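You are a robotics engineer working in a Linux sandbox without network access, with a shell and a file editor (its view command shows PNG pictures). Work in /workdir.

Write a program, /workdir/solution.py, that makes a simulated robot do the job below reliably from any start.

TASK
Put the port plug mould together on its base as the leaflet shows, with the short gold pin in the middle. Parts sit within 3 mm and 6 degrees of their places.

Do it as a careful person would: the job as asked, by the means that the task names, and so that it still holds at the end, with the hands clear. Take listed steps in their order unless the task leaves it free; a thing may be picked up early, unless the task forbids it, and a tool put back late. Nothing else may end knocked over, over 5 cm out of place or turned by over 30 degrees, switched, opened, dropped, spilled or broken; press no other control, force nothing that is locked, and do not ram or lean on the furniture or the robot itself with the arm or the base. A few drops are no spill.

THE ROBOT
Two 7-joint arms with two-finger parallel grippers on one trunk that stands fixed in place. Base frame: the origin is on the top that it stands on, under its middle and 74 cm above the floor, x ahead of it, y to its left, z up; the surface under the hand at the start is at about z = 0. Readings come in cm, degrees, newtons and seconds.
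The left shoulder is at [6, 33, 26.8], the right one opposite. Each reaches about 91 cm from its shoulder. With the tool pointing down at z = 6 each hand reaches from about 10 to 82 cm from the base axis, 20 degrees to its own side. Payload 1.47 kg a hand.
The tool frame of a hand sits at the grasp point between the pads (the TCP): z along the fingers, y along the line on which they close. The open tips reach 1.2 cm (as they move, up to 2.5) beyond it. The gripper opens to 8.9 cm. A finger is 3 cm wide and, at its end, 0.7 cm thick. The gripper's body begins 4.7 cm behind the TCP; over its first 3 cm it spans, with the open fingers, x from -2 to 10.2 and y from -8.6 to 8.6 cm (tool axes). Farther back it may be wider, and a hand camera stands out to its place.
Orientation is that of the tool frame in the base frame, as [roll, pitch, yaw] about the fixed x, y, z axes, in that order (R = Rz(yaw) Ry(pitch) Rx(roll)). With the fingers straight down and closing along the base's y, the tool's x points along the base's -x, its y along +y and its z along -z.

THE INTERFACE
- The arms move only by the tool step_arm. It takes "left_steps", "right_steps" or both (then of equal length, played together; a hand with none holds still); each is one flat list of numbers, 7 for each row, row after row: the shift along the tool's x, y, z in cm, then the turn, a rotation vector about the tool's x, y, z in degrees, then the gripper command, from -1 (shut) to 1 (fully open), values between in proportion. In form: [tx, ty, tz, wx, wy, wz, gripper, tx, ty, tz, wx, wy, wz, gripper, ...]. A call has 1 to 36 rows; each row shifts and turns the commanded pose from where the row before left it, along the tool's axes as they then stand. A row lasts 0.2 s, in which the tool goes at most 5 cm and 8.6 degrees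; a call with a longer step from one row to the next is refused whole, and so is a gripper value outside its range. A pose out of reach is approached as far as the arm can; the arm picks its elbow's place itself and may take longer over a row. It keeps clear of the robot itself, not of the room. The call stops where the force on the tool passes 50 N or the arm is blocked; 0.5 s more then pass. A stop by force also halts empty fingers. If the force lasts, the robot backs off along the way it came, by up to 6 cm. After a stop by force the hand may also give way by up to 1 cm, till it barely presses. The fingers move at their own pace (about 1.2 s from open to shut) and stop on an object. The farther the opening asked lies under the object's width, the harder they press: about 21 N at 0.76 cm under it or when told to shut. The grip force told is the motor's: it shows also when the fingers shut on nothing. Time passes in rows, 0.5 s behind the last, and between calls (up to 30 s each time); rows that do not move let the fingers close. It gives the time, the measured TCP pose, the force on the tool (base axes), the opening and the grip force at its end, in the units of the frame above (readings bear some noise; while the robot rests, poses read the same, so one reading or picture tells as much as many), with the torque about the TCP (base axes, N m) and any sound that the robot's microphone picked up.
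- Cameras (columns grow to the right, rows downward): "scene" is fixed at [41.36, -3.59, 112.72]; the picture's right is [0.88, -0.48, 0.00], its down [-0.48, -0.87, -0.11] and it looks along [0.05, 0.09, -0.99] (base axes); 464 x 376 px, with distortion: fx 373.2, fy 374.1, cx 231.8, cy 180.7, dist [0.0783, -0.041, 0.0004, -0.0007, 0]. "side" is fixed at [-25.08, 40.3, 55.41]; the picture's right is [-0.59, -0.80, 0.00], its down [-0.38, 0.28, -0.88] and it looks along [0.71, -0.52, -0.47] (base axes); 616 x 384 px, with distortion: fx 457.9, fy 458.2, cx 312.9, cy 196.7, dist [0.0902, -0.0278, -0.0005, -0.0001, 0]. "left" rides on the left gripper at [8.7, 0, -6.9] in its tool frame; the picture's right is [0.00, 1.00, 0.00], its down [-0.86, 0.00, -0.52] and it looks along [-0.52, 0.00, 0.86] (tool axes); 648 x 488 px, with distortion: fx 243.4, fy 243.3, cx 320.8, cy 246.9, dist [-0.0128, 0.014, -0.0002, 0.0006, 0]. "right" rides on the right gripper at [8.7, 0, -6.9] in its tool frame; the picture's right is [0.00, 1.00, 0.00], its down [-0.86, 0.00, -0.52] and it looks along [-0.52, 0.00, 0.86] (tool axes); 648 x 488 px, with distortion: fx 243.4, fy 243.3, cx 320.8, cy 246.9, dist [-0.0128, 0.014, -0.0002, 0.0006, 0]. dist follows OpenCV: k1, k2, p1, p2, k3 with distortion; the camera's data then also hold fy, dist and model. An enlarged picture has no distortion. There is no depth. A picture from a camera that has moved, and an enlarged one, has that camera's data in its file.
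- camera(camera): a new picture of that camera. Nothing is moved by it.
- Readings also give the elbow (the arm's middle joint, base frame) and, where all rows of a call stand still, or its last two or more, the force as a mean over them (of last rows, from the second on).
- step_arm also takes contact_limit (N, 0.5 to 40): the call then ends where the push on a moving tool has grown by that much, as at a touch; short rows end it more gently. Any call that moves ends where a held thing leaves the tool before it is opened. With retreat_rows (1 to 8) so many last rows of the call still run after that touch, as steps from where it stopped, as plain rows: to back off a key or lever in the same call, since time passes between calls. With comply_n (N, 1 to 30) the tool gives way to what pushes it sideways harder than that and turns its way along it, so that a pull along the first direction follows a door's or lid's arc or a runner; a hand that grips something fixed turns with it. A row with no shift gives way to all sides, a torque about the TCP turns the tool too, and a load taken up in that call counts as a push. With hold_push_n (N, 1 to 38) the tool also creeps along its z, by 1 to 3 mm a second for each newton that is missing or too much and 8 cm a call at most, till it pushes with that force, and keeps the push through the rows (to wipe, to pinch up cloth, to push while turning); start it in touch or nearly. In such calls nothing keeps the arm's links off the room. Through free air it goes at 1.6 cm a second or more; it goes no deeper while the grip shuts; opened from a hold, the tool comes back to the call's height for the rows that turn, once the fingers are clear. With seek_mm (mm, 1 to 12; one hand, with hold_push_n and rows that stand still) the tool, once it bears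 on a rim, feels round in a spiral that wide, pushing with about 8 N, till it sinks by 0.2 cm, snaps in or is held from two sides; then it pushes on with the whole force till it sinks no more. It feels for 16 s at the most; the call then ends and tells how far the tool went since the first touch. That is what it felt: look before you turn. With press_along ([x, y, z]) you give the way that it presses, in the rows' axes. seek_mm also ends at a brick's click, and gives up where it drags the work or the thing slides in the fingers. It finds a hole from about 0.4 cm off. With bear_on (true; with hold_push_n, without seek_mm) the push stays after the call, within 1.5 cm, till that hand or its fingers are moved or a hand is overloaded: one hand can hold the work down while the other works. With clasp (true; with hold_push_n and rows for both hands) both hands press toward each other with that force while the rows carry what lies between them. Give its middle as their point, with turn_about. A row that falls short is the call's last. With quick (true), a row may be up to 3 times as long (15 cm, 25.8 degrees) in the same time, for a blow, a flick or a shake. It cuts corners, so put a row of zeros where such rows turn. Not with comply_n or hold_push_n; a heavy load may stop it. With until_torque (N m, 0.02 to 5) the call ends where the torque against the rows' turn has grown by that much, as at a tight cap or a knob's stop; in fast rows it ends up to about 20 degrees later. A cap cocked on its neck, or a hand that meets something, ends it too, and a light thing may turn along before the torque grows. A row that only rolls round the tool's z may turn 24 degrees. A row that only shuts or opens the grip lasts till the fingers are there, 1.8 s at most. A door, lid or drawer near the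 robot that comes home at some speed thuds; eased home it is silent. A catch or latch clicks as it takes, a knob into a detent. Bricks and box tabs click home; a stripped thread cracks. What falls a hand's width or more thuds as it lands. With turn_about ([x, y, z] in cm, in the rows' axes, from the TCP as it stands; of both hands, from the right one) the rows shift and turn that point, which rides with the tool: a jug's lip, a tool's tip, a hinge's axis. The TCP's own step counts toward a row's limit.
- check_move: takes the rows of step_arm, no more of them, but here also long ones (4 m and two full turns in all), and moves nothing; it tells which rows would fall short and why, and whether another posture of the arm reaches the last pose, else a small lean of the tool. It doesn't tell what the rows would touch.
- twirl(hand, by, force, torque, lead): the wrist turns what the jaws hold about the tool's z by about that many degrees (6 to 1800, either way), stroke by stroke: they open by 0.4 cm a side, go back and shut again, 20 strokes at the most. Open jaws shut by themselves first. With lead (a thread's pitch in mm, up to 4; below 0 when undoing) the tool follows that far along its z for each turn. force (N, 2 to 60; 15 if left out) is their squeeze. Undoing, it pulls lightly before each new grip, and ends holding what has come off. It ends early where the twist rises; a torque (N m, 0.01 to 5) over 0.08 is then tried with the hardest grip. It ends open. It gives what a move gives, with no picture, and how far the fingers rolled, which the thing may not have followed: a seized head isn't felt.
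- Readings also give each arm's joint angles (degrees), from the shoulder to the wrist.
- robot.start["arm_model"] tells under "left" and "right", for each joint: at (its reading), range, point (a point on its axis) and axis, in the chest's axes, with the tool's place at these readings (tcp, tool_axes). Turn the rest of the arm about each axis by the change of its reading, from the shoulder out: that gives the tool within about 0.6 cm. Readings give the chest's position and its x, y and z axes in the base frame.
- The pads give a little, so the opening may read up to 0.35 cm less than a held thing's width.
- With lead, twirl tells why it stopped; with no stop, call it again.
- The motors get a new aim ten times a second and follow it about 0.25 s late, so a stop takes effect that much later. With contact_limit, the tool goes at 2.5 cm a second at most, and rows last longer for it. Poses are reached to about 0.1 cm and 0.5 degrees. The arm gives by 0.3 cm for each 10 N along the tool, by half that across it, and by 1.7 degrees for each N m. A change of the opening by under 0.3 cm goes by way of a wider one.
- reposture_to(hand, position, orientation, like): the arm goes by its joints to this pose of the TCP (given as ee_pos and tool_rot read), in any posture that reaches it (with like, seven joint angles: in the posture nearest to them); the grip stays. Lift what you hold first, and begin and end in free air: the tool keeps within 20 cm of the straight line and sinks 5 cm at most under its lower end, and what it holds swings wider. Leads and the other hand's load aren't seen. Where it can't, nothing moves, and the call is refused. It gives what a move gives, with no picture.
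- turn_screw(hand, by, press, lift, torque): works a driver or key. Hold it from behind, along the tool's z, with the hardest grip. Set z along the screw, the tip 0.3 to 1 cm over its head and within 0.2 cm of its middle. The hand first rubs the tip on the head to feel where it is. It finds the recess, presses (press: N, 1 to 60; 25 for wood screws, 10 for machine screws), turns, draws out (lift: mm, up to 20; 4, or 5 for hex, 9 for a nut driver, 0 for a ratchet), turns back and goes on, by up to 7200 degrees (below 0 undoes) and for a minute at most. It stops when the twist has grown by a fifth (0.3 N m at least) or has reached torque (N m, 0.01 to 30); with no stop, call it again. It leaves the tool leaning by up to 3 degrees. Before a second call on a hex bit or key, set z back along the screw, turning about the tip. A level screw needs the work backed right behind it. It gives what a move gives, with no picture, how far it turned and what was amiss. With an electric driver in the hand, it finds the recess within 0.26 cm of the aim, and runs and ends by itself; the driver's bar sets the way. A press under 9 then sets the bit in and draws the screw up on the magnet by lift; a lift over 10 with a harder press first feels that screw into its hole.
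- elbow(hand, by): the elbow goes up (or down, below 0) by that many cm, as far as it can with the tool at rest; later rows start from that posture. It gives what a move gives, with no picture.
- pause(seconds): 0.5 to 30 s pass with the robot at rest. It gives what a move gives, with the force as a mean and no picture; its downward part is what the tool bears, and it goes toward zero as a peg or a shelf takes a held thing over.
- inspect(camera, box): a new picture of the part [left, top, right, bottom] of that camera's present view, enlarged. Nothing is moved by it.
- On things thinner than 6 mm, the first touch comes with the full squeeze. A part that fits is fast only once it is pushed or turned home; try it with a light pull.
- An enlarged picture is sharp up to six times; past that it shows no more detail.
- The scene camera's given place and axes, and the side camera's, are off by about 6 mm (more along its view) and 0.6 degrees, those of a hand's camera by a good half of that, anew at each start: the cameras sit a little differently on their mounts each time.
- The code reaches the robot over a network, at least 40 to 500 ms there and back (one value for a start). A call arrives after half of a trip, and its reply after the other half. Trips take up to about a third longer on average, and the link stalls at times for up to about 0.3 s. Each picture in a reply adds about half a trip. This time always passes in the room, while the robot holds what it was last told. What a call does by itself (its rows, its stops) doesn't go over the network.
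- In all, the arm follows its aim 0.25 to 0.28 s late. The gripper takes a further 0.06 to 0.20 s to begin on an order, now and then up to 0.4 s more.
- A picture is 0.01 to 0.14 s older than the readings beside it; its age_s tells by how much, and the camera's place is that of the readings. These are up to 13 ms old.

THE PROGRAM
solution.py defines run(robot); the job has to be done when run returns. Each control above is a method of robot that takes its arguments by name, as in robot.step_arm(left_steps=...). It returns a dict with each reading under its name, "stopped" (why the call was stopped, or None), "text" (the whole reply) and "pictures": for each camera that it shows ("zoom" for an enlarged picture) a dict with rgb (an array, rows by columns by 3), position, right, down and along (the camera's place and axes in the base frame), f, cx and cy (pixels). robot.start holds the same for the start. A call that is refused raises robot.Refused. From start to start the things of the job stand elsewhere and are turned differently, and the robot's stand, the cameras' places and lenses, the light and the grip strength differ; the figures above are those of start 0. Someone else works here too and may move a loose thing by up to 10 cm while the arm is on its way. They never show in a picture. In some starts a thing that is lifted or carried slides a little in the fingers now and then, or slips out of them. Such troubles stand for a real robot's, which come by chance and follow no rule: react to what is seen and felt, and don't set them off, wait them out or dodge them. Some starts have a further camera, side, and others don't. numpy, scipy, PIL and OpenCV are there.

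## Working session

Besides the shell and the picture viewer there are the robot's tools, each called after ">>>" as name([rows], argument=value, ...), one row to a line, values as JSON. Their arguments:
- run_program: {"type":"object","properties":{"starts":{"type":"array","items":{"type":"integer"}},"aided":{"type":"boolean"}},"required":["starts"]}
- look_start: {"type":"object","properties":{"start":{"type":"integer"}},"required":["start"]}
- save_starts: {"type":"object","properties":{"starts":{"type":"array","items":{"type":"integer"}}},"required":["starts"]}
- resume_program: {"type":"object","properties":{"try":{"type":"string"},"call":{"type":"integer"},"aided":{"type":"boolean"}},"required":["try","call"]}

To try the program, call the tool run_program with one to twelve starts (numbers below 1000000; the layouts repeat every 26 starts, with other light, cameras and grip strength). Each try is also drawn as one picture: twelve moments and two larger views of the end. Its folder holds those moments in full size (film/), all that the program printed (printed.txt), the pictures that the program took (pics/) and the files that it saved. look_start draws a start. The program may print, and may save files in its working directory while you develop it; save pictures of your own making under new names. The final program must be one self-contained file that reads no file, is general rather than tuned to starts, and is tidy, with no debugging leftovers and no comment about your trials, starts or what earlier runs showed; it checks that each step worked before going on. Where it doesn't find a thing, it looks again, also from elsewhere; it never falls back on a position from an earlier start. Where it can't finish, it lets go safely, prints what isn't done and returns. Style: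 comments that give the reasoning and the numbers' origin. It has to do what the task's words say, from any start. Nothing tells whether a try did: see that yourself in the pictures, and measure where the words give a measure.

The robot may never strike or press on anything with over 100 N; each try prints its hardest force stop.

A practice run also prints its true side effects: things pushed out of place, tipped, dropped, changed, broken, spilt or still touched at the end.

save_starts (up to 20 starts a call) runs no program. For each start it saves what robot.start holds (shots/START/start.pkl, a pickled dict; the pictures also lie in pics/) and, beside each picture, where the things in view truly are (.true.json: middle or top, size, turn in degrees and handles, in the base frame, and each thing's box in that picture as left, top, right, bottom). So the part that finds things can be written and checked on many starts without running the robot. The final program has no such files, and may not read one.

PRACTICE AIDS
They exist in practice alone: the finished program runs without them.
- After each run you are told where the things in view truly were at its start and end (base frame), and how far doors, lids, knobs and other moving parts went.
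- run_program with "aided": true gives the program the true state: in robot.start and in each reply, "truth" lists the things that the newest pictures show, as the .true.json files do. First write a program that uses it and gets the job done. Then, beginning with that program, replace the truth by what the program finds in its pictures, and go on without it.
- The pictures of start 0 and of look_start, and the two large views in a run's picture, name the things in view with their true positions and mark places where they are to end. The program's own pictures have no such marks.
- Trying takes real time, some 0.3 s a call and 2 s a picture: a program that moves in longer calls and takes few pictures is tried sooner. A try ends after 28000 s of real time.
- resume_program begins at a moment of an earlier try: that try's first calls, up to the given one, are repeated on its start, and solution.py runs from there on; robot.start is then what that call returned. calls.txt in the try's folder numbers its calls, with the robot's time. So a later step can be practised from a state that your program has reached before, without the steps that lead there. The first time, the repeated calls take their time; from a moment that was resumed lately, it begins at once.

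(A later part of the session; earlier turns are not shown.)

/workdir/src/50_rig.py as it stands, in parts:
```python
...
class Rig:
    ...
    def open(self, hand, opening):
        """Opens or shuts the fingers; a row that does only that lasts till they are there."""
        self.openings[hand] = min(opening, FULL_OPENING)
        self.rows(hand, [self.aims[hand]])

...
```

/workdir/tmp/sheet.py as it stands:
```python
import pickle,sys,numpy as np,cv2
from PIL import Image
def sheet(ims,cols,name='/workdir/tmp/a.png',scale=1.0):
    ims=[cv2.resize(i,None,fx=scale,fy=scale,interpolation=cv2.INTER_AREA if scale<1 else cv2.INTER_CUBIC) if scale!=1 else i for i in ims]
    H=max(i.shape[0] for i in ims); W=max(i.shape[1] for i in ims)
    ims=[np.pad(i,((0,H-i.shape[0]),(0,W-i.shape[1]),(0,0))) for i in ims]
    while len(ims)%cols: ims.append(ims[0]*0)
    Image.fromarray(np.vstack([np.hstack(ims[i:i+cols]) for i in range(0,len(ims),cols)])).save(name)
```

```bash
cd /workdir; grep -n "fit gold_pin" runs/014_start18/log.txt | sed -n '1,12p' | cut -c1-200; ls runs/014_start18/fits | grep -E "^011[3-9]|^012[01]" | head -12; python3 - <<'EOF'
import sys,glob,numpy as np
sys.path.insert(0,'/workdir/tmp')
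from sheet import sheet
from PIL import Image
ims=[]
for run,ns in (('014_start18',(115,119,121)),('014_start16',(184,188,190)),('014_start9',(133,137,139))):
    for n in ns:
        fs=sorted(glob.glob(f'/workdir/runs/{run}/fits/{n:04d}_*gold*.jpg')); ims.append(np.array(Image.open(fs[0])))
sheet(ims,3,scale=0.7)
EOF
```

```text
99:[54 t37 c9] fit gold_pin [54] (18.01,-8.55,2.35 yaw17.0 lean0.0) d [ 0.05 -0.02 -0.  ] [0. 0. 0.] share 0.00 n0
103:[55 t37 c9] fit gold_pin [55] (22.24,-7.40,2.35 yaw17.0 lean0.0) d [-0.02 -0.04  0.  ] [ 0. -0.  0.] share 0.67 n42
104:[55 t37 c9] fit gold_pin [55] (22.42,-6.93,2.35 yaw17.0 lean0.0) d [-0.03 -0.05  0.  ] [0. 0. 0.] share 0.67 n42
105:[55 t37 c9] fit gold_pin [55] (22.28,-7.30,2.35 yaw17.0 lean0.0) d [-0.03 -0.08  0.  ] [-0. -0. -0.] share 0.67 n42
109:[56 t37 c10] fit gold_pin [56] (26.65,-5.81,2.35 yaw17.0 lean0.0) d [ 0.03  0.09 -0.  ] [-0.  0.  0.] share 0.83 n42
110:[56 t37 c10] fit gold_pin [56] (26.65,-5.80,2.35 yaw17.0 lean0.0) d [-0.06 -0.18  0.  ] [0. 0. 0.] share 0.83 n42
111:[56 t37 c10] fit gold_pin [56] (26.65,-5.81,2.35 yaw17.0 lean0.0) d [-0.01 -0.05  0.  ] [ 0.  0. -0.] share 0.83 n42
223:[109 t110 c15] fit gold_pin [108] (26.52,-5.74,2.35 yaw17.0 lean0.0) d [-0.12  0.07  0.  ] [-0. -0.  0.] share 0.81 n42
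226:[111 t110 c15] fit gold_pin [111] (26.57,-5.71,2.60 yaw17.0 lean0.0) d [ 0.01  0.02 -0.  ] [ 0. -0.  0.] share 0.98 n44
228:[113 t115 c15] fit gold_pin [113] (26.57,-5.72,2.60 yaw17.0 lean0.0) d [-0.   -0.01 -0.  ] [-0. -0. -0.] share 0.93 n44
229:[113 t115 c15] fit gold_pin [113] (26.23,-5.82,2.60 yaw17.0 lean0.0) d [0.12 0.04 0.  ] [ 0.  0. -0.] share 0.68 n44
230:[113 t115 c15] fit gold_pin [113] (26.57,-5.72,2.60 yaw17.0 lean0.0) d [-0.24 -0.09 -0.  ] [-0. -0.  0.] share 0.93 n44
0113.pkl
0113_0134_gold_pin.jpg
0113_0135_gold_pin.jpg
0113_0136_gold_pin.jpg
0115.pkl
0115_0137_gold_pin.jpg
0119.pkl
0119_0138_gold_pin.jpg
0119_0139_gold_pin.jpg
0119_0140_gold_pin.jpg
0119_0141_gold_pin.jpg
0119_0142_gold_pin.jpg
```

View /workdir/tmp/a.png

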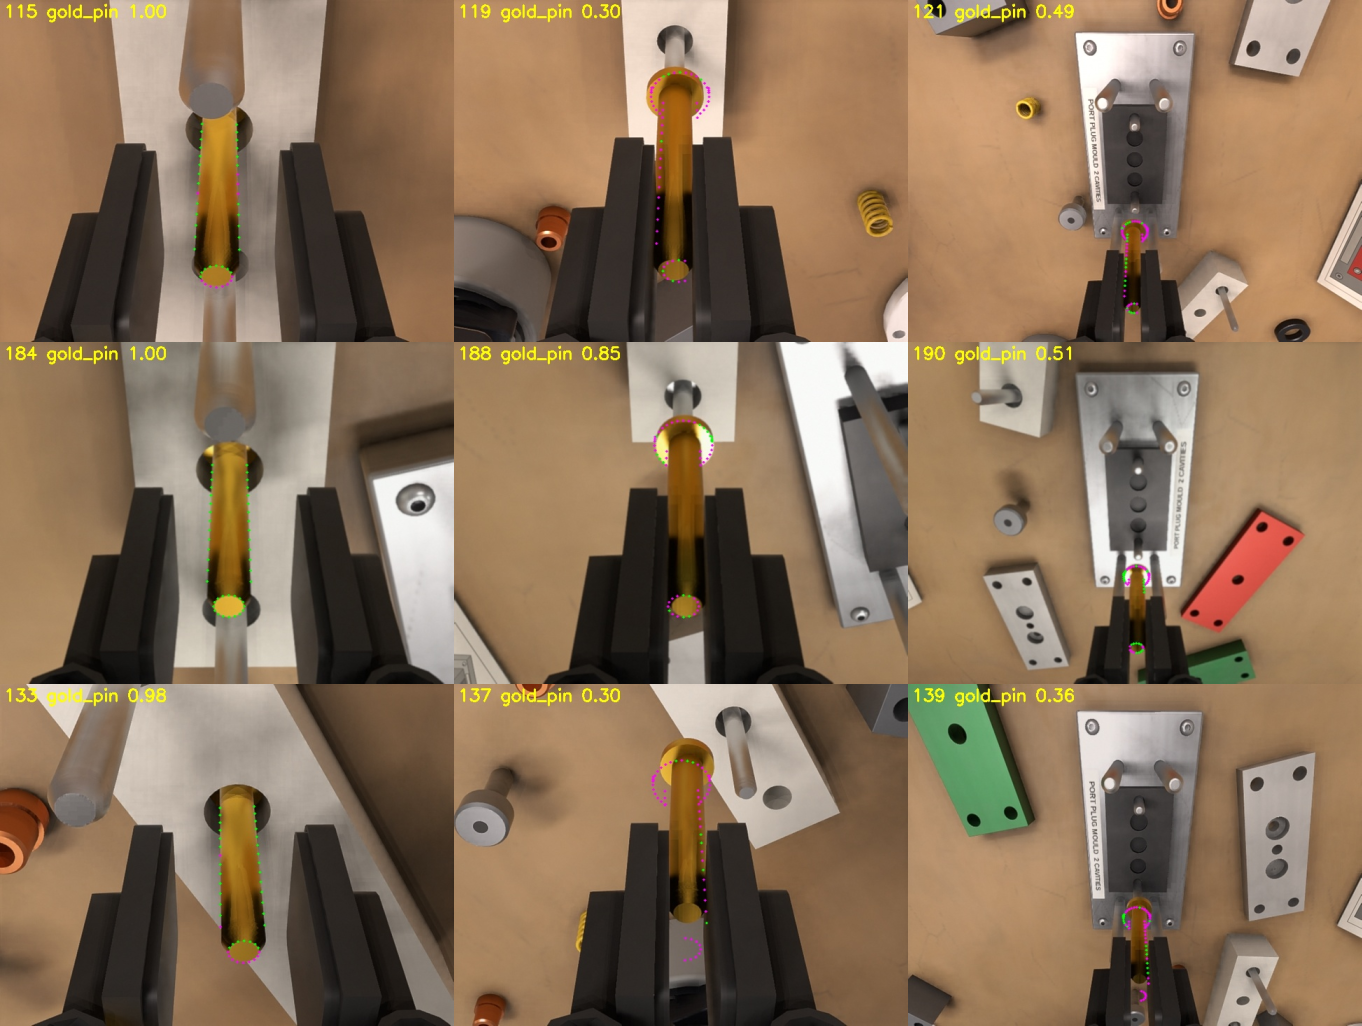

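```bash
cd /workdir; echo "--- 0 drag"; awk '/MOVE ejector plate/{c++} c==1' runs/014_start0/log.txt | grep -v " fit " | cut -c1-230 | head -20; echo "--- 0 put"; awk '/MOVE cover plate/{c++} c==1' runs/014_start0/log.txt | grep -v " fit " | cut -c1-200 | head -18;  echo "--- 10 refused"; awk '/MOVE ejector plate/{c++} c>=1' runs/014_start10/log.txt | grep -v " fit " | cut -c1-230 | head -24
```

```text
--- 0 drag
[84 t85 c19] === MOVE ejector plate right (85.17,-6.72,-0.14 yaw88.6 lean0.0) tool (84.62,-7.02,4.09 yaw28.6 lean45.0) drag
[85 t89 c19] swing l x1 (45.15,22.47,59.15 yaw-15.1 lean10.1) off [-0.08 -0.01  0.04] q [  8   0   7  55   0 115   0] dq [-7  0  7  0  0  0  0] F [-0.5, -0.1, 0.3] w 7.1 
[86 t91 c19] rows r n1  (45.29,-22.48,59.13 yaw14.9 lean9.9) off [ 0.04 -0.01  0.02] [-0.03  0.1  -0.12] F [0.0, -0.1, 0.1] w 3.2 q [ 23   0  -8  54   0 115   0] 
[87 t94 c19] swing r x1 (84.66,-6.99,18.59 yaw28.8 lean44.9) off [0.04 0.03 0.  ] q [ 34  57 -29  62  59  29 -46] dq [ 0  0  1  0 -1  0  0] F [-0.1, -1.0, 0.1] w 3.2 
[91 t100 c20] rows r n9 {'contact_limit': 4} (84.38,-7.17,5.03 yaw28.7 lean44.9) off [-0.04 -0.02 -0.08] [-0.17  0.02  0.07] F [-1.0, -0.1, -0.8] w 3.2 q [ 29  68 -18  58  66  17 -57] 
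[93 t101 c20] rows r n1 {'contact_limit': 4} (84.48,-7.22,4.43 yaw28.8 lean44.9) off [ 0.05 -0.01  0.02] [-0.17  0.02  0.23] F [-1.2, -0.1, 0.1] w 3.2 q [ 29  70 -17  58  66  17 -57] 
[94 t103 c20] rows r n9 {'contact_limit': 4} (84.47,-7.25,4.03 yaw28.7 lean45.1) off [ 0.03 -0.04  0.81] [ 0.02 -0.13  0.16] F [-1.0, -0.5, 1.0] w 3.2 q [ 28  70 -16  57  66  16 -58] stopped in row 8 (right hand): the force on the
[95 t111 c20] rows r n35 {'hold_push_n': 7, 'press_along': [-0.7068608290855021, -0.0004950844511779628, 0.7073524745103693]} (70.86,-4.34,4.00 yaw28.5 lean45.7) off [ 0.13  0.04 -0.03] [ 0.31 -0.65 -0.04] F [2.9, -0.5, 7.4] w 3.1
[96 t112 c20] rows r n3  (70.50,-4.36,4.43 yaw28.3 lean45.0) off [-0.36 -0.02 -0.68] [-0.15  0.72  0.01] F [0.2, -0.4, 0.6] w 3.21 q [  29   48    1   86  115   -2 -115] the hand fell short
[96 t112 c20] SETBACK the hand fell short
[98 t114 c20] rows r n2  (70.55,-4.38,5.17 yaw28.2 lean45.0) off [ 0.05 -0.02  0.06] [-0.  -0.  -0.1] F [0.5, 0.2, 1.2] w 3.21 q [  28   47    3   87  113   -2 -113] 
[99 t116 c20] rows r n9  (84.40,-7.28,5.17 yaw28.3 lean45.0) off [-0.03 -0.07  0.06] [ 0.06  0.03 -0.05] F [0.7, 0.2, -0.2] w 3.21 q [ 27  68 -12  59  60  15 -55] 
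[100 t119 c20] rows r n9  (84.36,-7.23,18.53 yaw28.3 lean45.0) off [-0.07 -0.02 -0.08] [0.12 0.07 0.02] F [-0.5, 0.5, 0.2] w 3.21 q [ 32  55 -23  64  54  26 -44] 
--- 0 put
[60 t46 c16] === MOVE cover plate left (69.23,-3.79,-0.15 yaw165.8 lean0.0) tool (69.13,-3.76,2.88 yaw-14.2 lean30.0) put
[61 t54 c16] rows l n1  (46.34,12.03,24.18 yaw22.7 lean24.9) off [ 0.01 -0.   -0.01] [ 0.04 -0.09 -0.04] F [0.6, -0.3, -0.6] w 7.09 q [ 20  11  -1 100  16  88  38] 
[62 t56 c16] swing l x1 (69.14,-3.69,17.38 yaw-14.2 lean29.6) off [0.01 0.07 0.  ] q [ 27  37   6  85 -24  32  34] dq [ 1  0 -1  0  1  1  0] F [0.7, -0.5, 1.1] w 7.09 
[65 t62 c16] rows l n9 {'contact_limit': 4} (69.12,-3.74,4.78 yaw-14.2 lean29.8) off [ 0.06  0.01 -0.02] [0.22 0.15 0.2 ] F [0.8, 0.2, 0.1] w 7.09 q [ 30  49   0  87 -28  18  41] 
[67 t63 c16] rows l n1 {'contact_limit': 4} (68.99,-3.80,2.73 yaw-14.4 lean30.1) off [-0.05 -0.05 -0.09] [ 0.06 -0.12 -0.09] F [-0.4, -0.2, 0.2] w 7.09 q [ 31  51  -1  86 -29  15  42] 
[69 t65 c17] rows l n1  (69.03,-3.75,2.77 yaw-14.4 lean30.1) off [ 0.    0.01 -0.03] [-0.04 -0.07 -0.13] F [1.5, 0.4, 0.3] w 5.61 q [ 31  51  -1  86 -29  15  42] 
[69 t65 c17] gripped cover plate 5.61 20.6 [ 0.04  0.   -0.09]
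[70 t67 c17] rows l n5  (69.02,-3.69,4.80 yaw-14.4 lean30.1) off [-0.01  0.07 -0.02] [-0.04 -0.07 -0.13] F [0.2, 0.5, -3.0] w 5.61 q [ 30  48   0  87 -28  17  41] 
[71 t69 c17] rows l n8  (69.00,-3.69,17.31 yaw-14.4 lean30.1) off [-0.03  0.07  0.01] [-0.04 -0.07 -0.13] F [0.2, -0.4, -2.6] w 5.61 q [ 27  36   6  86 -23  30  34] 
[72 t69 c17] hold [-0.02  0.08  0.02] [ 0.    0.25 -0.17] 0.89 SLID
[73 t70 c17] swing l x1 (82.83,23.88,17.27 yaw0.0 lean30.2) off [-0.09 -0.17 -0.11] q [ 6 45  2 72 -9 33 13] dq [ 0  0  0  1  0 -1  0] F [-0.4, -0.8, -2.7] w 5.61 
[74 t70 c17] hold [ 0.01  0.01 -0.  ] [-0.01  0.    0.01] 0.95 
[77 t76 c17] rows l n9 {'contact_limit': 4} (82.94,24.08,4.84 yaw-0.2 lean29.8) off [-0.   -0.05  0.01] [-0.05 -0.01  0.17] F [0.5, 0.2, -2.4] w 5.61 q [  7  57   0  73 -10  21  15] 
[78 t76 c17] hold [ 0.  0. -0.] [-0.   -0.01  0.  ] 0.94 
[79 t78 c17] rows l n1 {'contact_limit': 4} (82.96,24.07,3.27 yaw-0.2 lean29.8) off [ 0.02 -0.06 -0.04] [-0.04 -0.    0.16] F [-1.0, 0.7, -2.0] w 5.61 q [  7  59   0  72 -10  20  15] 
[80 t80 c17] rows l n7 {'contact_limit': 4} (82.97,24.11,2.77 yaw-0.2 lean29.8) off [ 0.03 -0.01  0.47] [-0.12 -0.    0.08] F [-0.4, 0.9, -0.5] w 5.61 q [  7  59   0  72 -10  19  15] stopped in row 7 
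[81 t81 c17] rows l n1  (82.88,24.17,2.79 yaw-0.1 lean29.8) off [-0.06  0.05  0.02] [-0.12 -0.    0.18] F [-0.4, -0.9, 0.5] w 7.1 q [  7  59   0  72 -10  19  15] 
[82 t83 c17] rows l n5  (82.93,24.17,4.78 yaw-0.1 lean29.8) off [-0.01  0.05 -0.03] [-0.12 -0.    0.18] F [0.5, 0.7, 1.0] w 7.1 q [  7  57   0  73 -10  21  15] 
--- 10 refused
[61 t69 c11] === MOVE ejector plate right (78.19,-22.33,-0.08 yaw130.7 lean0.0) tool (78.10,-22.23,2.71 yaw130.7 lean15.0) seat
[62 t79 c11] swing l x1 (45.34,22.46,58.97 yaw-14.9 lean10.0) off [ 0.1  -0.04 -0.14] q [ 15   0   0  56   0 115   0] dq [0 0 0 0 0 0 0] F [0.5, 0.1, 0.4] w 8.89 
[63 t81 c11] rows r n1  (45.25,-22.45,59.07 yaw15.0 lean10.1) off [-0.01  0.03 -0.04] [ 0.12 -0.07 -0.01] F [0.2, 0.1, -0.2] w 7.09 q [ 29   0 -14  55   0 115   0] 
[64 t84 c11] swing r x1 (78.08,-22.24,17.22 yaw130.8 lean15.0) off [-0.01 -0.01  0.01] q [  13   55   -1   46  -13   72 -115] dq [ 1  0 -2  0  2  0 -1] F [0.3, -0.6, 0.4] w 7.09 
[67 t92 c11] rows r n9 {'contact_limit': 4} (77.90,-22.25,4.83 yaw130.7 lean15.0) off [-0.04 -0.13  0.14] [-0.    0.   -0.04] F [0.6, -0.2, -0.3] w 7.09 q [  13   60   -1   57  -15   56 -111] 
[69 t94 c11] rows r n1 {'contact_limit': 4} (77.93,-22.30,2.65 yaw130.7 lean14.9) off [-0.04 -0.11 -0.05] [ 0.01  0.14 -0.07] F [-0.4, -0.6, -0.3] w 7.09 q [  12   62   -1   57  -15   54 -111] 
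[71 t97 c11] rows r n1  (77.95,-22.26,2.70 yaw130.7 lean15.0) off [-0.01 -0.05  0.01] [-0.   -0.03 -0.03] F [-0.3, 0.6, 0.7] w 5.59 q [  12   62   -1   57  -15   54 -110] 
[71 t97 c11] gripped ejector plate 5.59 27.2 [-0.01  0.    0.01]
[72 t99 c11] rows r n5  (77.98,-22.13,4.69 yaw130.7 lean15.0) off [ 0.02  0.08 -0.02] [-0.   -0.03 -0.03] F [0.7, 0.7, -0.8] w 5.59 q [  12   61   -1   57  -15   56 -111] 
[73 t102 c11] rows r n8  (77.95,-22.21,17.30 yaw130.7 lean15.0) off [-0.01 -0.    0.11] [-0.   -0.03 -0.03] F [1.0, -0.4, -1.9] w 5.59 q [  12   55    0   47  -14   72 -115] 
[74 t102 c11] hold [ 0.02 -0.02  0.  ] [ 0.01  0.01 -0.04] 1.00 
[75 t102 c11] REFUSED reposture_to it found no way there; nothing moved
[75 t102 c11] swing r x1 (77.95,-22.21,17.30 yaw130.7 lean15.0) off [-0.01 -0.    0.11] q [  12   55    0   47  -14   72 -115] dq [ 11  26  -1  31  -8  20 -59] F [1.0, -0.4, -1.9] w 5.59 it found no way there; nothing moved
[75 t102 c11] SETBACK it found no way there; nothing moved
[77 t104 c11] REFUSED reposture_to it found no way there; nothing moved
[77 t104 c11] swing r x1 (77.95,-22.23,17.27 yaw130.7 lean15.0) off [-0.01 -0.02  0.08] q [  12   55    0   47  -14   72 -114] dq [ -23   25  -13  -21  -14  -10 -115] F [-0.9, 0.1, -2.0] w 5.59 it found no way there; nothing moved
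[77 t104 c11] SETBACK it found no way there; nothing moved
[79 t106 c11] REFUSED reposture_to it found no way there; nothing moved
[79 t106 c11] swing r x1 (77.95,-22.23,17.27 yaw130.7 lean15.0) off [-0.01 -0.02  0.08] q [  12   55    0   47  -14   72 -114] dq [  -9   33   26   -8  -34  -17 -178] F [0.1, 0.3, -0.6] w 5.59 it found no way there; nothing moved
[79 t106 c11] SETBACK it found no way there; nothing moved
[81 t111 c12] swing r x1 (57.40,5.78,16.80 yaw85.0 lean9.4) off [ 0.02  0.02 -0.01] q [ 39  46   0  58  -6  83 -45] dq [ 0  0  0 -1  0  0  0] F [-0.5, -0.8, -1.8] w 5.59 
[82 t113 c12] swing r x1 (41.46,14.55,17.18 yaw60.0 lean15.2) off [-0.07 -0.01 -0.04] q [54 42  0 65 -1 89 -6] dq [0 0 0 0 0 0 0] F [-0.1, 0.1, -1.5] w 5.59 
[83 t113 c12] hold [ 0.01 -0.   -0.  ] [ 0.  0. -0.] 1.00 
[87 t122 c12] rows r n8 {'contact_limit': 4} (41.59,14.51,4.92 yaw60.1 lean15.1) off [ 0.06 -0.04  0.18] [0.07 0.2  0.14] F [0.8, -0.3, -1.4] w 5.59 q [53 48  0 74 -2 73 -6] 
```

```bash
cd /workdir; echo "--- 9"; awk '/MOVE ejector pin/{c++} c>=2' runs/014_start9/log.txt | grep -v " fit " | cut -c1-210 | sed -n '1,14p;60,110p'
```

```text
--- 9
[193 t251 c23] === MOVE ejector pin left (16.76,-11.91,2.37 yaw-2.1 lean0.0) tool (16.76,-11.91,10.01 yaw-47.1 lean0.0) seat
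[194 t253 c23] rows l n1  (45.85,-0.13,16.92 yaw-12.4 lean0.1) off [ 0.   -0.02 -0.  ] [ 0.02  0.1  -0.17] F [-0.1, 1.0, 0.4] w 2.29 q [ 39  13   0 111   0  56  27] 
[195 t255 c23] swing l x1 (16.70,-11.95,21.90 yaw-47.3 lean0.3) off [-0.06 -0.04 -0.01] q [ 68  -1   9 119   0  62  30] dq [-9  0  9  0  0  0  0] F [-0.2, 0.6, -1.3] w 2.29 
[205 t264 c24] rows l n7 {'contact_limit': 4} (16.81,-11.87,12.96 yaw-47.1 lean0.4) off [ 0.05 -0.06  0.05] [ 0.35 -0.08 -0.03] F [0.0, 0.1, 0.4] w 2.29 q [ 67   6  10 127  -2  47  31] 
[207 t267 c24] rows l n5 {'contact_limit': 4} (16.82,-11.64,9.96 yaw-47.1 lean0.1) off [ 0.09  0.14 -0.05] [ 0.07  0.07 -0.03] F [0.0, 0.8, -0.7] w 2.29 q [ 67   9  10 129  -2  42  31] 
[209 t269 c24] rows l n1  (16.78,-11.76,10.03 yaw-47.2 lean0.3) off [ 0.04 -0.01  0.03] [-0.15  0.27 -0.12] F [-1.8, -1.1, -0.3] w 0.81 q [ 66   9  10 129  -2  42  31] 
[209 t269 c24] gripped ejector pin 0.81 21.9 [-0.02  0.    0.  ]
[210 t271 c24] rows l n6  (16.70,-11.75,12.90 yaw-47.1 lean0.1) off [-0.04  0.    0.  ] [ 0.06  0.05 -0.02] F [-0.2, 0.4, -0.3] w 0.81 q [ 66   6  10 128  -1  47  30] 
[211 t273 c24] rows l n7  (16.81,-11.85,22.03 yaw-47.1 lean0.1) off [ 0.07 -0.1   0.13] [-0.08  0.06 -0.02] F [-0.7, -0.8, -0.5] w 0.81 q [ 65  -1  11 120   0  62  29] 
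[212 t273 c25] hold [0.19 0.06 0.55] [-0.1   0.69  0.02] 0.97 SLID
[213 t276 c25] swing l x1 (41.33,0.54,22.42 yaw-0.1 lean0.6) off [-0.18 -0.11 -0.04] q [ 46   3  -4 114   0  64  42] dq [ 4  0 -4  0  0  0  0] F [-0.3, -0.3, 0.4] w 0.81 
[214 t276 c25] hold [0.   0.01 0.  ] [-0.01 -0.    0.  ] 0.85 
[215 t282 c25] rows l n7 {'contact_limit': 4} (41.51,0.72,12.72 yaw-0.1 lean0.7) off [-0.06  0.01  0.05] [-0.09 -0.02 -0.31] F [0.3, 0.1, -0.7] w 0.81 q [ 46  10  -3 123   1  48  41] 
[216 t282 c25] hold [0. 0. 0.] [ 0. -0. -0.] 0.92 
[276 t368 c29] rows l n3  (41.71,0.62,12.67 yaw0.3 lean0.4) off [-0.06 -0.06  0.04] [0.05 0.01 0.15] F [0.8, 0.1, -0.4] w 0.78 q [ 41  10   1 123  -1  48  43] 
[277 t370 c29] rows l n7  (41.81,0.69,21.83 yaw0.3 lean0.4) off [0.04 0.01 0.04] [0.05 0.   0.19] F [1.1, -0.3, 0.4] w 0.78 q [ 41   3   2 115  -1  62  43] 
[278 t371 c29] swing l x1 (41.72,0.61,21.89 yaw0.2 lean0.4) off [ 0.01 -0.05 -0.01] q [ 41   3   2 115  -1  62  43] dq [-2  0  2  0  0  0  0] F [-0.6, 0.4, 0.4] w 0.78 
[279 t371 c29] hold [-0.  0. -0.] [ 0. -0.  0.] 0.76 
[280 t376 c29] rows l n7 {'contact_limit': 4} (41.75,0.63,12.14 yaw0.3 lean0.4) off [-0.04 -0.08  0.03] [0.05 0.01 0.17] F [0.1, 0.3, -0.1] w 0.78 q [ 40  10   2 123  -1  47  43] 
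[281 t376 c29] hold [ 0. -0.  0.] [ 0.01  0.01 -0.  ] 0.85 
[282 t378 c29] rows l n1 {'contact_limit': 4} (41.75,0.55,11.34 yaw0.2 lean0.4) off [ 0.01 -0.15  0.42] [0.05 0.   0.06] F [-0.4, 0.0, 1.7] w 0.78 q [ 40  11   2 123  -1  46  44] stopped in row 1 (left hand): t
[282 t378 c29] SETBACK stopped in row 1 (left hand): the force on the tool changed by as much as was asked; the commanded pose now lies on the row's line, as far along as the tool got
[284 t381 c29] rows l n3  (41.75,0.67,12.58 yaw0.3 lean0.4) off [-0.   -0.03 -0.06] [0.05 0.   0.15] F [-0.1, -0.2, -0.5] w 0.78 q [ 40  10   2 123  -1  48  43] 
[285 t383 c29] rows l n7  (41.82,0.74,21.78 yaw0.3 lean0.4) off [ 0.08  0.04 -0.01] [0.05 0.   0.16] F [0.3, -0.4, -0.5] w 0.78 q [ 40   3   3 115  -1  62  43] 
[286 t384 c29] swing l x1 (41.68,0.67,21.87 yaw0.2 lean0.4) off [-0.02 -0.01 -0.03] q [ 40   3   3 115  -1  62  43] dq [-3  0  3  0  0  0  0] F [0.6, 0.6, -0.1] w 0.78 
[287 t384 c29] hold [-0.  0. -0.] [ 0.  0. -0.] 0.79 
[288 t389 c30] rows l n7 {'contact_limit': 4} (41.82,0.78,12.09 yaw0.3 lean0.4) off [ 0.03  0.1  -0.02] [ 0.06 -0.    0.17] F [-0.5, 0.1, -0.4] w 0.78 q [ 39  10   3 123  -1  47  43] 
[289 t389 c30] hold [ 0. -0. -0.] [ 0.    0.01 -0.  ] 0.85 
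[290 t391 c30] rows l n1 {'contact_limit': 4} (41.79,0.64,11.33 yaw0.2 lean0.4) off [ 0.05 -0.05  0.41] [ 0.06 -0.01  0.05] F [0.2, -0.3, 1.3] w 0.78 q [ 39  11   3 123  -1  46  44] stopped in row 1 (left hand)
[290 t391 c30] SETBACK stopped in row 1 (left hand): the force on the tool changed by as much as was asked; the commanded pose now lies on the row's line, as far along as the tool got
[292 t393 c30] rows l n3  (41.76,0.66,12.65 yaw0.3 lean0.4) off [-0.   -0.03  0.01] [ 0.05 -0.    0.15] F [0.6, 0.5, -0.3] w 0.78 q [ 39  10   3 123  -1  48  44] 
[293 t396 c30] rows l n7  (41.72,0.65,21.77 yaw0.3 lean0.4) off [-0.02 -0.04 -0.02] [ 0.06 -0.01  0.15] F [-0.5, 1.0, -0.4] w 0.78 q [ 39   3   4 115  -1  62  43] 
[294 t398 c30] swing l x1 (53.56,28.66,21.89 yaw39.7 lean0.2) off [-0.04 -0.16 -0.01] q [ 18   2 -14 116   0  62  45] dq [ 13   0 -14   0   1   0  -1] F [0.6, 0.4, -0.6] w 0.78 
[295 t398 c30] hold [ 0.  0. -0.] [-0.    0.01 -0.  ] 0.98 
[303 t408 c31] rows l n8 {'contact_limit': 4} (53.55,28.79,10.24 yaw39.7 lean0.2) off [-0.05 -0.03 -0.08] [-0.23  0.05 -0.16] F [-0.3, -1.2, -0.6] w 0.78 q [ 17  12 -13 125   4  44  42] 
[304 t408 c31] hold [ 0.  0. -0.] [-0.    0.01 -0.  ] 0.92 
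[305 t410 c31] rows l n1 {'contact_limit': 4} (53.47,28.83,7.88 yaw39.7 lean0.2) off [-0.13  0.01 -0.02] [-0.16 -0.03 -0.16] F [0.6, 0.4, 0.3] w 0.78 q [ 17  14 -12 126   4  40  42] 
[306 t412 c31] rows l n7 {'contact_limit': 4} (53.63,28.85,7.46 yaw39.7 lean0.5) off [0.06 0.03 0.56] [ 0.14 -0.19 -0.12] F [-0.5, 0.0, -0.3] w 0.78 q [ 17  15 -12 126   4  39  42] stopped in row 6 (left hand):
[307 t413 c31] rows l n1  (53.63,28.84,7.46 yaw39.7 lean0.4) off [ 0.06  0.02 -0.  ] [ 0.08 -0.11 -0.12] F [-0.3, 0.0, -0.8] w 2.29 q [ 17  15 -12 126   4  39  42] 
[308 t415 c31] rows l n6  (53.65,28.78,10.38 yaw39.7 lean0.4) off [ 0.08 -0.04  0.  ] [ 0.06 -0.25 -0.13] F [0.4, 0.4, 0.3] w 2.29 q [ 18  12 -13 125   3  44  43] 
[309 t418 c31] rows l n8  (53.63,28.83,22.02 yaw39.7 lean0.5) off [ 0.   -0.01  0.06] [ 0.06 -0.08 -0.  ] F [-0.2, 0.4, 0.4] w 2.29 q [ 18   2 -13 116   0  62  45] 
[310 t418 c31] === MOVE ejector pin left (53.65,28.98,0.00 yaw-140.2 lean0.2) tool (53.62,28.97,7.41 yaw39.8 lean0.2) seat
[311 t419 c31] rows l n1  (53.63,28.83,21.97 yaw39.7 lean0.4) off [ 0.   -0.01  0.01] [-0.  0. -0.] F [-0.5, 0.8, 0.8] w 2.29 q [ 18   2 -13 116   0  62  45] 
[312 t420 c31] swing l x1 (53.66,29.00,21.96 yaw39.7 lean0.4) off [0.04 0.03 0.05] q [ 17   2 -13 116   0  62  44] dq [ 12   0 -13   0   1   0  -1] F [0.0, 0.2, -0.1] w 2.29 
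[320 t429 c32] rows l n8 {'contact_limit': 4} (53.51,28.98,10.42 yaw39.7 lean0.4) off [-0.1  0.   0.1] [-0.07 -0.16 -0.14] F [0.5, -0.5, 0.8] w 2.29 q [ 16  11 -12 125   3  43  42] 
[322 t431 c32] rows l n5 {'contact_limit': 4} (53.61,28.81,7.40 yaw39.7 lean0.3) off [ 0.05 -0.11 -0.01] [-0.14 -0.09 -0.14] F [0.2, 0.5, -0.6] w 2.29 q [ 16  15 -11 126   5  39  41] 
[324 t433 c32] rows l n1  (53.62,28.82,7.43 yaw39.7 lean0.4) off [ 0.05 -0.08  0.02] [-0.04 -0.14 -0.12] F [-0.3, 1.1, -0.7] w 0.81 q [ 16  15 -11 126   5  39  41] 
[324 t433 c32] gripped ejector pin 0.81 22.1 [-0.17  0.   -0.06]
[325 t435 c32] rows l n6  (53.63,28.86,10.34 yaw39.7 lean0.4) off [ 0.06 -0.04  0.02] [-0.04 -0.14 -0.12] F [0.2, -0.4, -0.9] w 0.81 q [ 16  12 -12 125   3  43  42] 
[326 t438 c32] rows l n8  (53.54,29.00,21.80 yaw39.7 lean0.4) off [-0.03  0.1  -0.11] [-0.04 -0.14 -0.12] F [-0.2, -0.3, 0.2] w 0.81 q [ 16   2 -12 117   0  61  44] 
[327 t438 c32] hold [0.   0.03 0.  ] [-0.03 -0.   -0.  ] 1.00 
[328 t440 c32] swing l x1 (41.75,0.71,21.85 yaw0.0 lean0.2) off [0.09 0.04 0.  ] q [ 34   3   8 115   0  62  42] dq [-8  0  8  0  0  0  0] F [0.6, 0.1, -0.3] w 0.81 
[329 t440 c32] hold [-0.    0.01  0.  ] [-0.01 -0.   -0.  ] 0.80 
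[330 t446 c33] rows l n7 {'contact_limit': 4} (41.68,0.71,12.11 yaw0.0 lean0.1) off [-0.08  0.01  0.05] [-0.04  0.28 -0.06] F [0.3, 0.5, -0.5] w 0.81 q [ 40  10   2 123  -1  46  43] 
[331 t446 c33] hold [-0.    0.01 -0.  ] [-0.01 -0.   -0.  ] 0.89 
[332 t448 c33] rows l n1 {'contact_limit': 4} (41.84,0.75,11.23 yaw0.0 lean0.1) off [0.13 0.05 0.37] [-0.05  0.29 -0.1 ] F [-0.3, 0.7, 0.7] w 0.81 q [ 40  11   2 124  -1  45  42] stopped in row 1 (left hand): t
[332 t448 c33] SETBACK stopped in row 1 (left hand): the force on the tool changed by as much as was asked; the commanded pose now lies on the row's line, as far along as the tool got
[334 t451 c33] rows l n3  (41.73,0.62,12.56 yaw0.0 lean0.2) off [ 0.02 -0.08 -0.07] [-0.05  0.16 -0.08] F [1.2, -0.1, -0.1] w 0.81 q [ 40  10   2 123  -1  47  43] 
[335 t453 c33] rows l n7  (41.70,0.61,21.74 yaw0.0 lean0.1) off [-0.01 -0.09  0.01] [-0.05  0.29 -0.1 ] F [-1.2, -0.4, -0.6] w 0.81 q [ 40   3   3 115   0  62  42] 
[336 t454 c33] swing l x1 (41.70,0.65,21.95 yaw0.0 lean0.2) off [ 0.04 -0.02  0.1 ] q [ 40   3   3 115   0  62  42] dq [-3  0  3  0  0  0  0] F [-0.6, 0.6, -0.9] w 0.81 
[337 t454 c33] hold [-0.    0.01  0.  ] [-0.01 -0.01 -0.  ] 0.83 
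[338 t459 c33] rows l n7 {'contact_limit': 4} (41.78,0.77,12.02 yaw0.0 lean0.1) off [ 0.02  0.03 -0.04] [-0.07  0.29 -0.09] F [-0.7, 0.3, -0.6] w 0.81 q [ 39  10   3 123  -1  46  43] 
[339 t459 c33] hold [0. 0. 0.] [-0.01  0.   -0.  ] 0.81 
[340 t461 c33] rows l n1 {'contact_limit': 4} (41.86,0.76,11.24 yaw0.0 lean0.3) off [0.12 0.04 0.38] [-0.18  0.09 -0.07] F [0.2, -0.8, 0.5] w 0.81 q [ 39  11   3 124  -1  45  43] stopped in row 1 (left hand): t
[340 t461 c33] SETBACK stopped in row 1 (left hand): the force on the tool changed by as much as was asked; the commanded pose now lies on the row's line, as far along as the tool got
```

```bash
cd /workdir; ls; wc -l src/*.py; ls runs | tail -20; cat dev/build.py
```

```text
dev
pics
runs
shots
solution.py
src
src_bak1
start0
tmp
   213 src/10_geometry.py
   156 src/20_parts.py
   131 src/25_body.py
   302 src/30_vision.py
   297 src/40_plan.py
   151 src/50_rig.py
   257 src/60_scene.py
   134 src/65_choose.py
   213 src/70_hands.py
   118 src/80_job.py
  1972 total
003_start22
004_start22
005_start22
006_start5
007_start0
008_start16
009_start16
010_start16
010_start20
011_start0
012_start16
013_start16
014_start0
014_start10
014_start16
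014_start18
014_start20
014_start9
import glob,sys
src=''.join(open(f).read() for f in sorted(glob.glob('/workdir/src/[0-9]*.py')))
for t in sys.argv[1:]: src+='\n\n'+open(f'/workdir/dev/{t}.py').read()
compile(src,'s','exec'); open('/workdir/solution.py','w').write(src); print(len(src.splitlines()),'lines')
```

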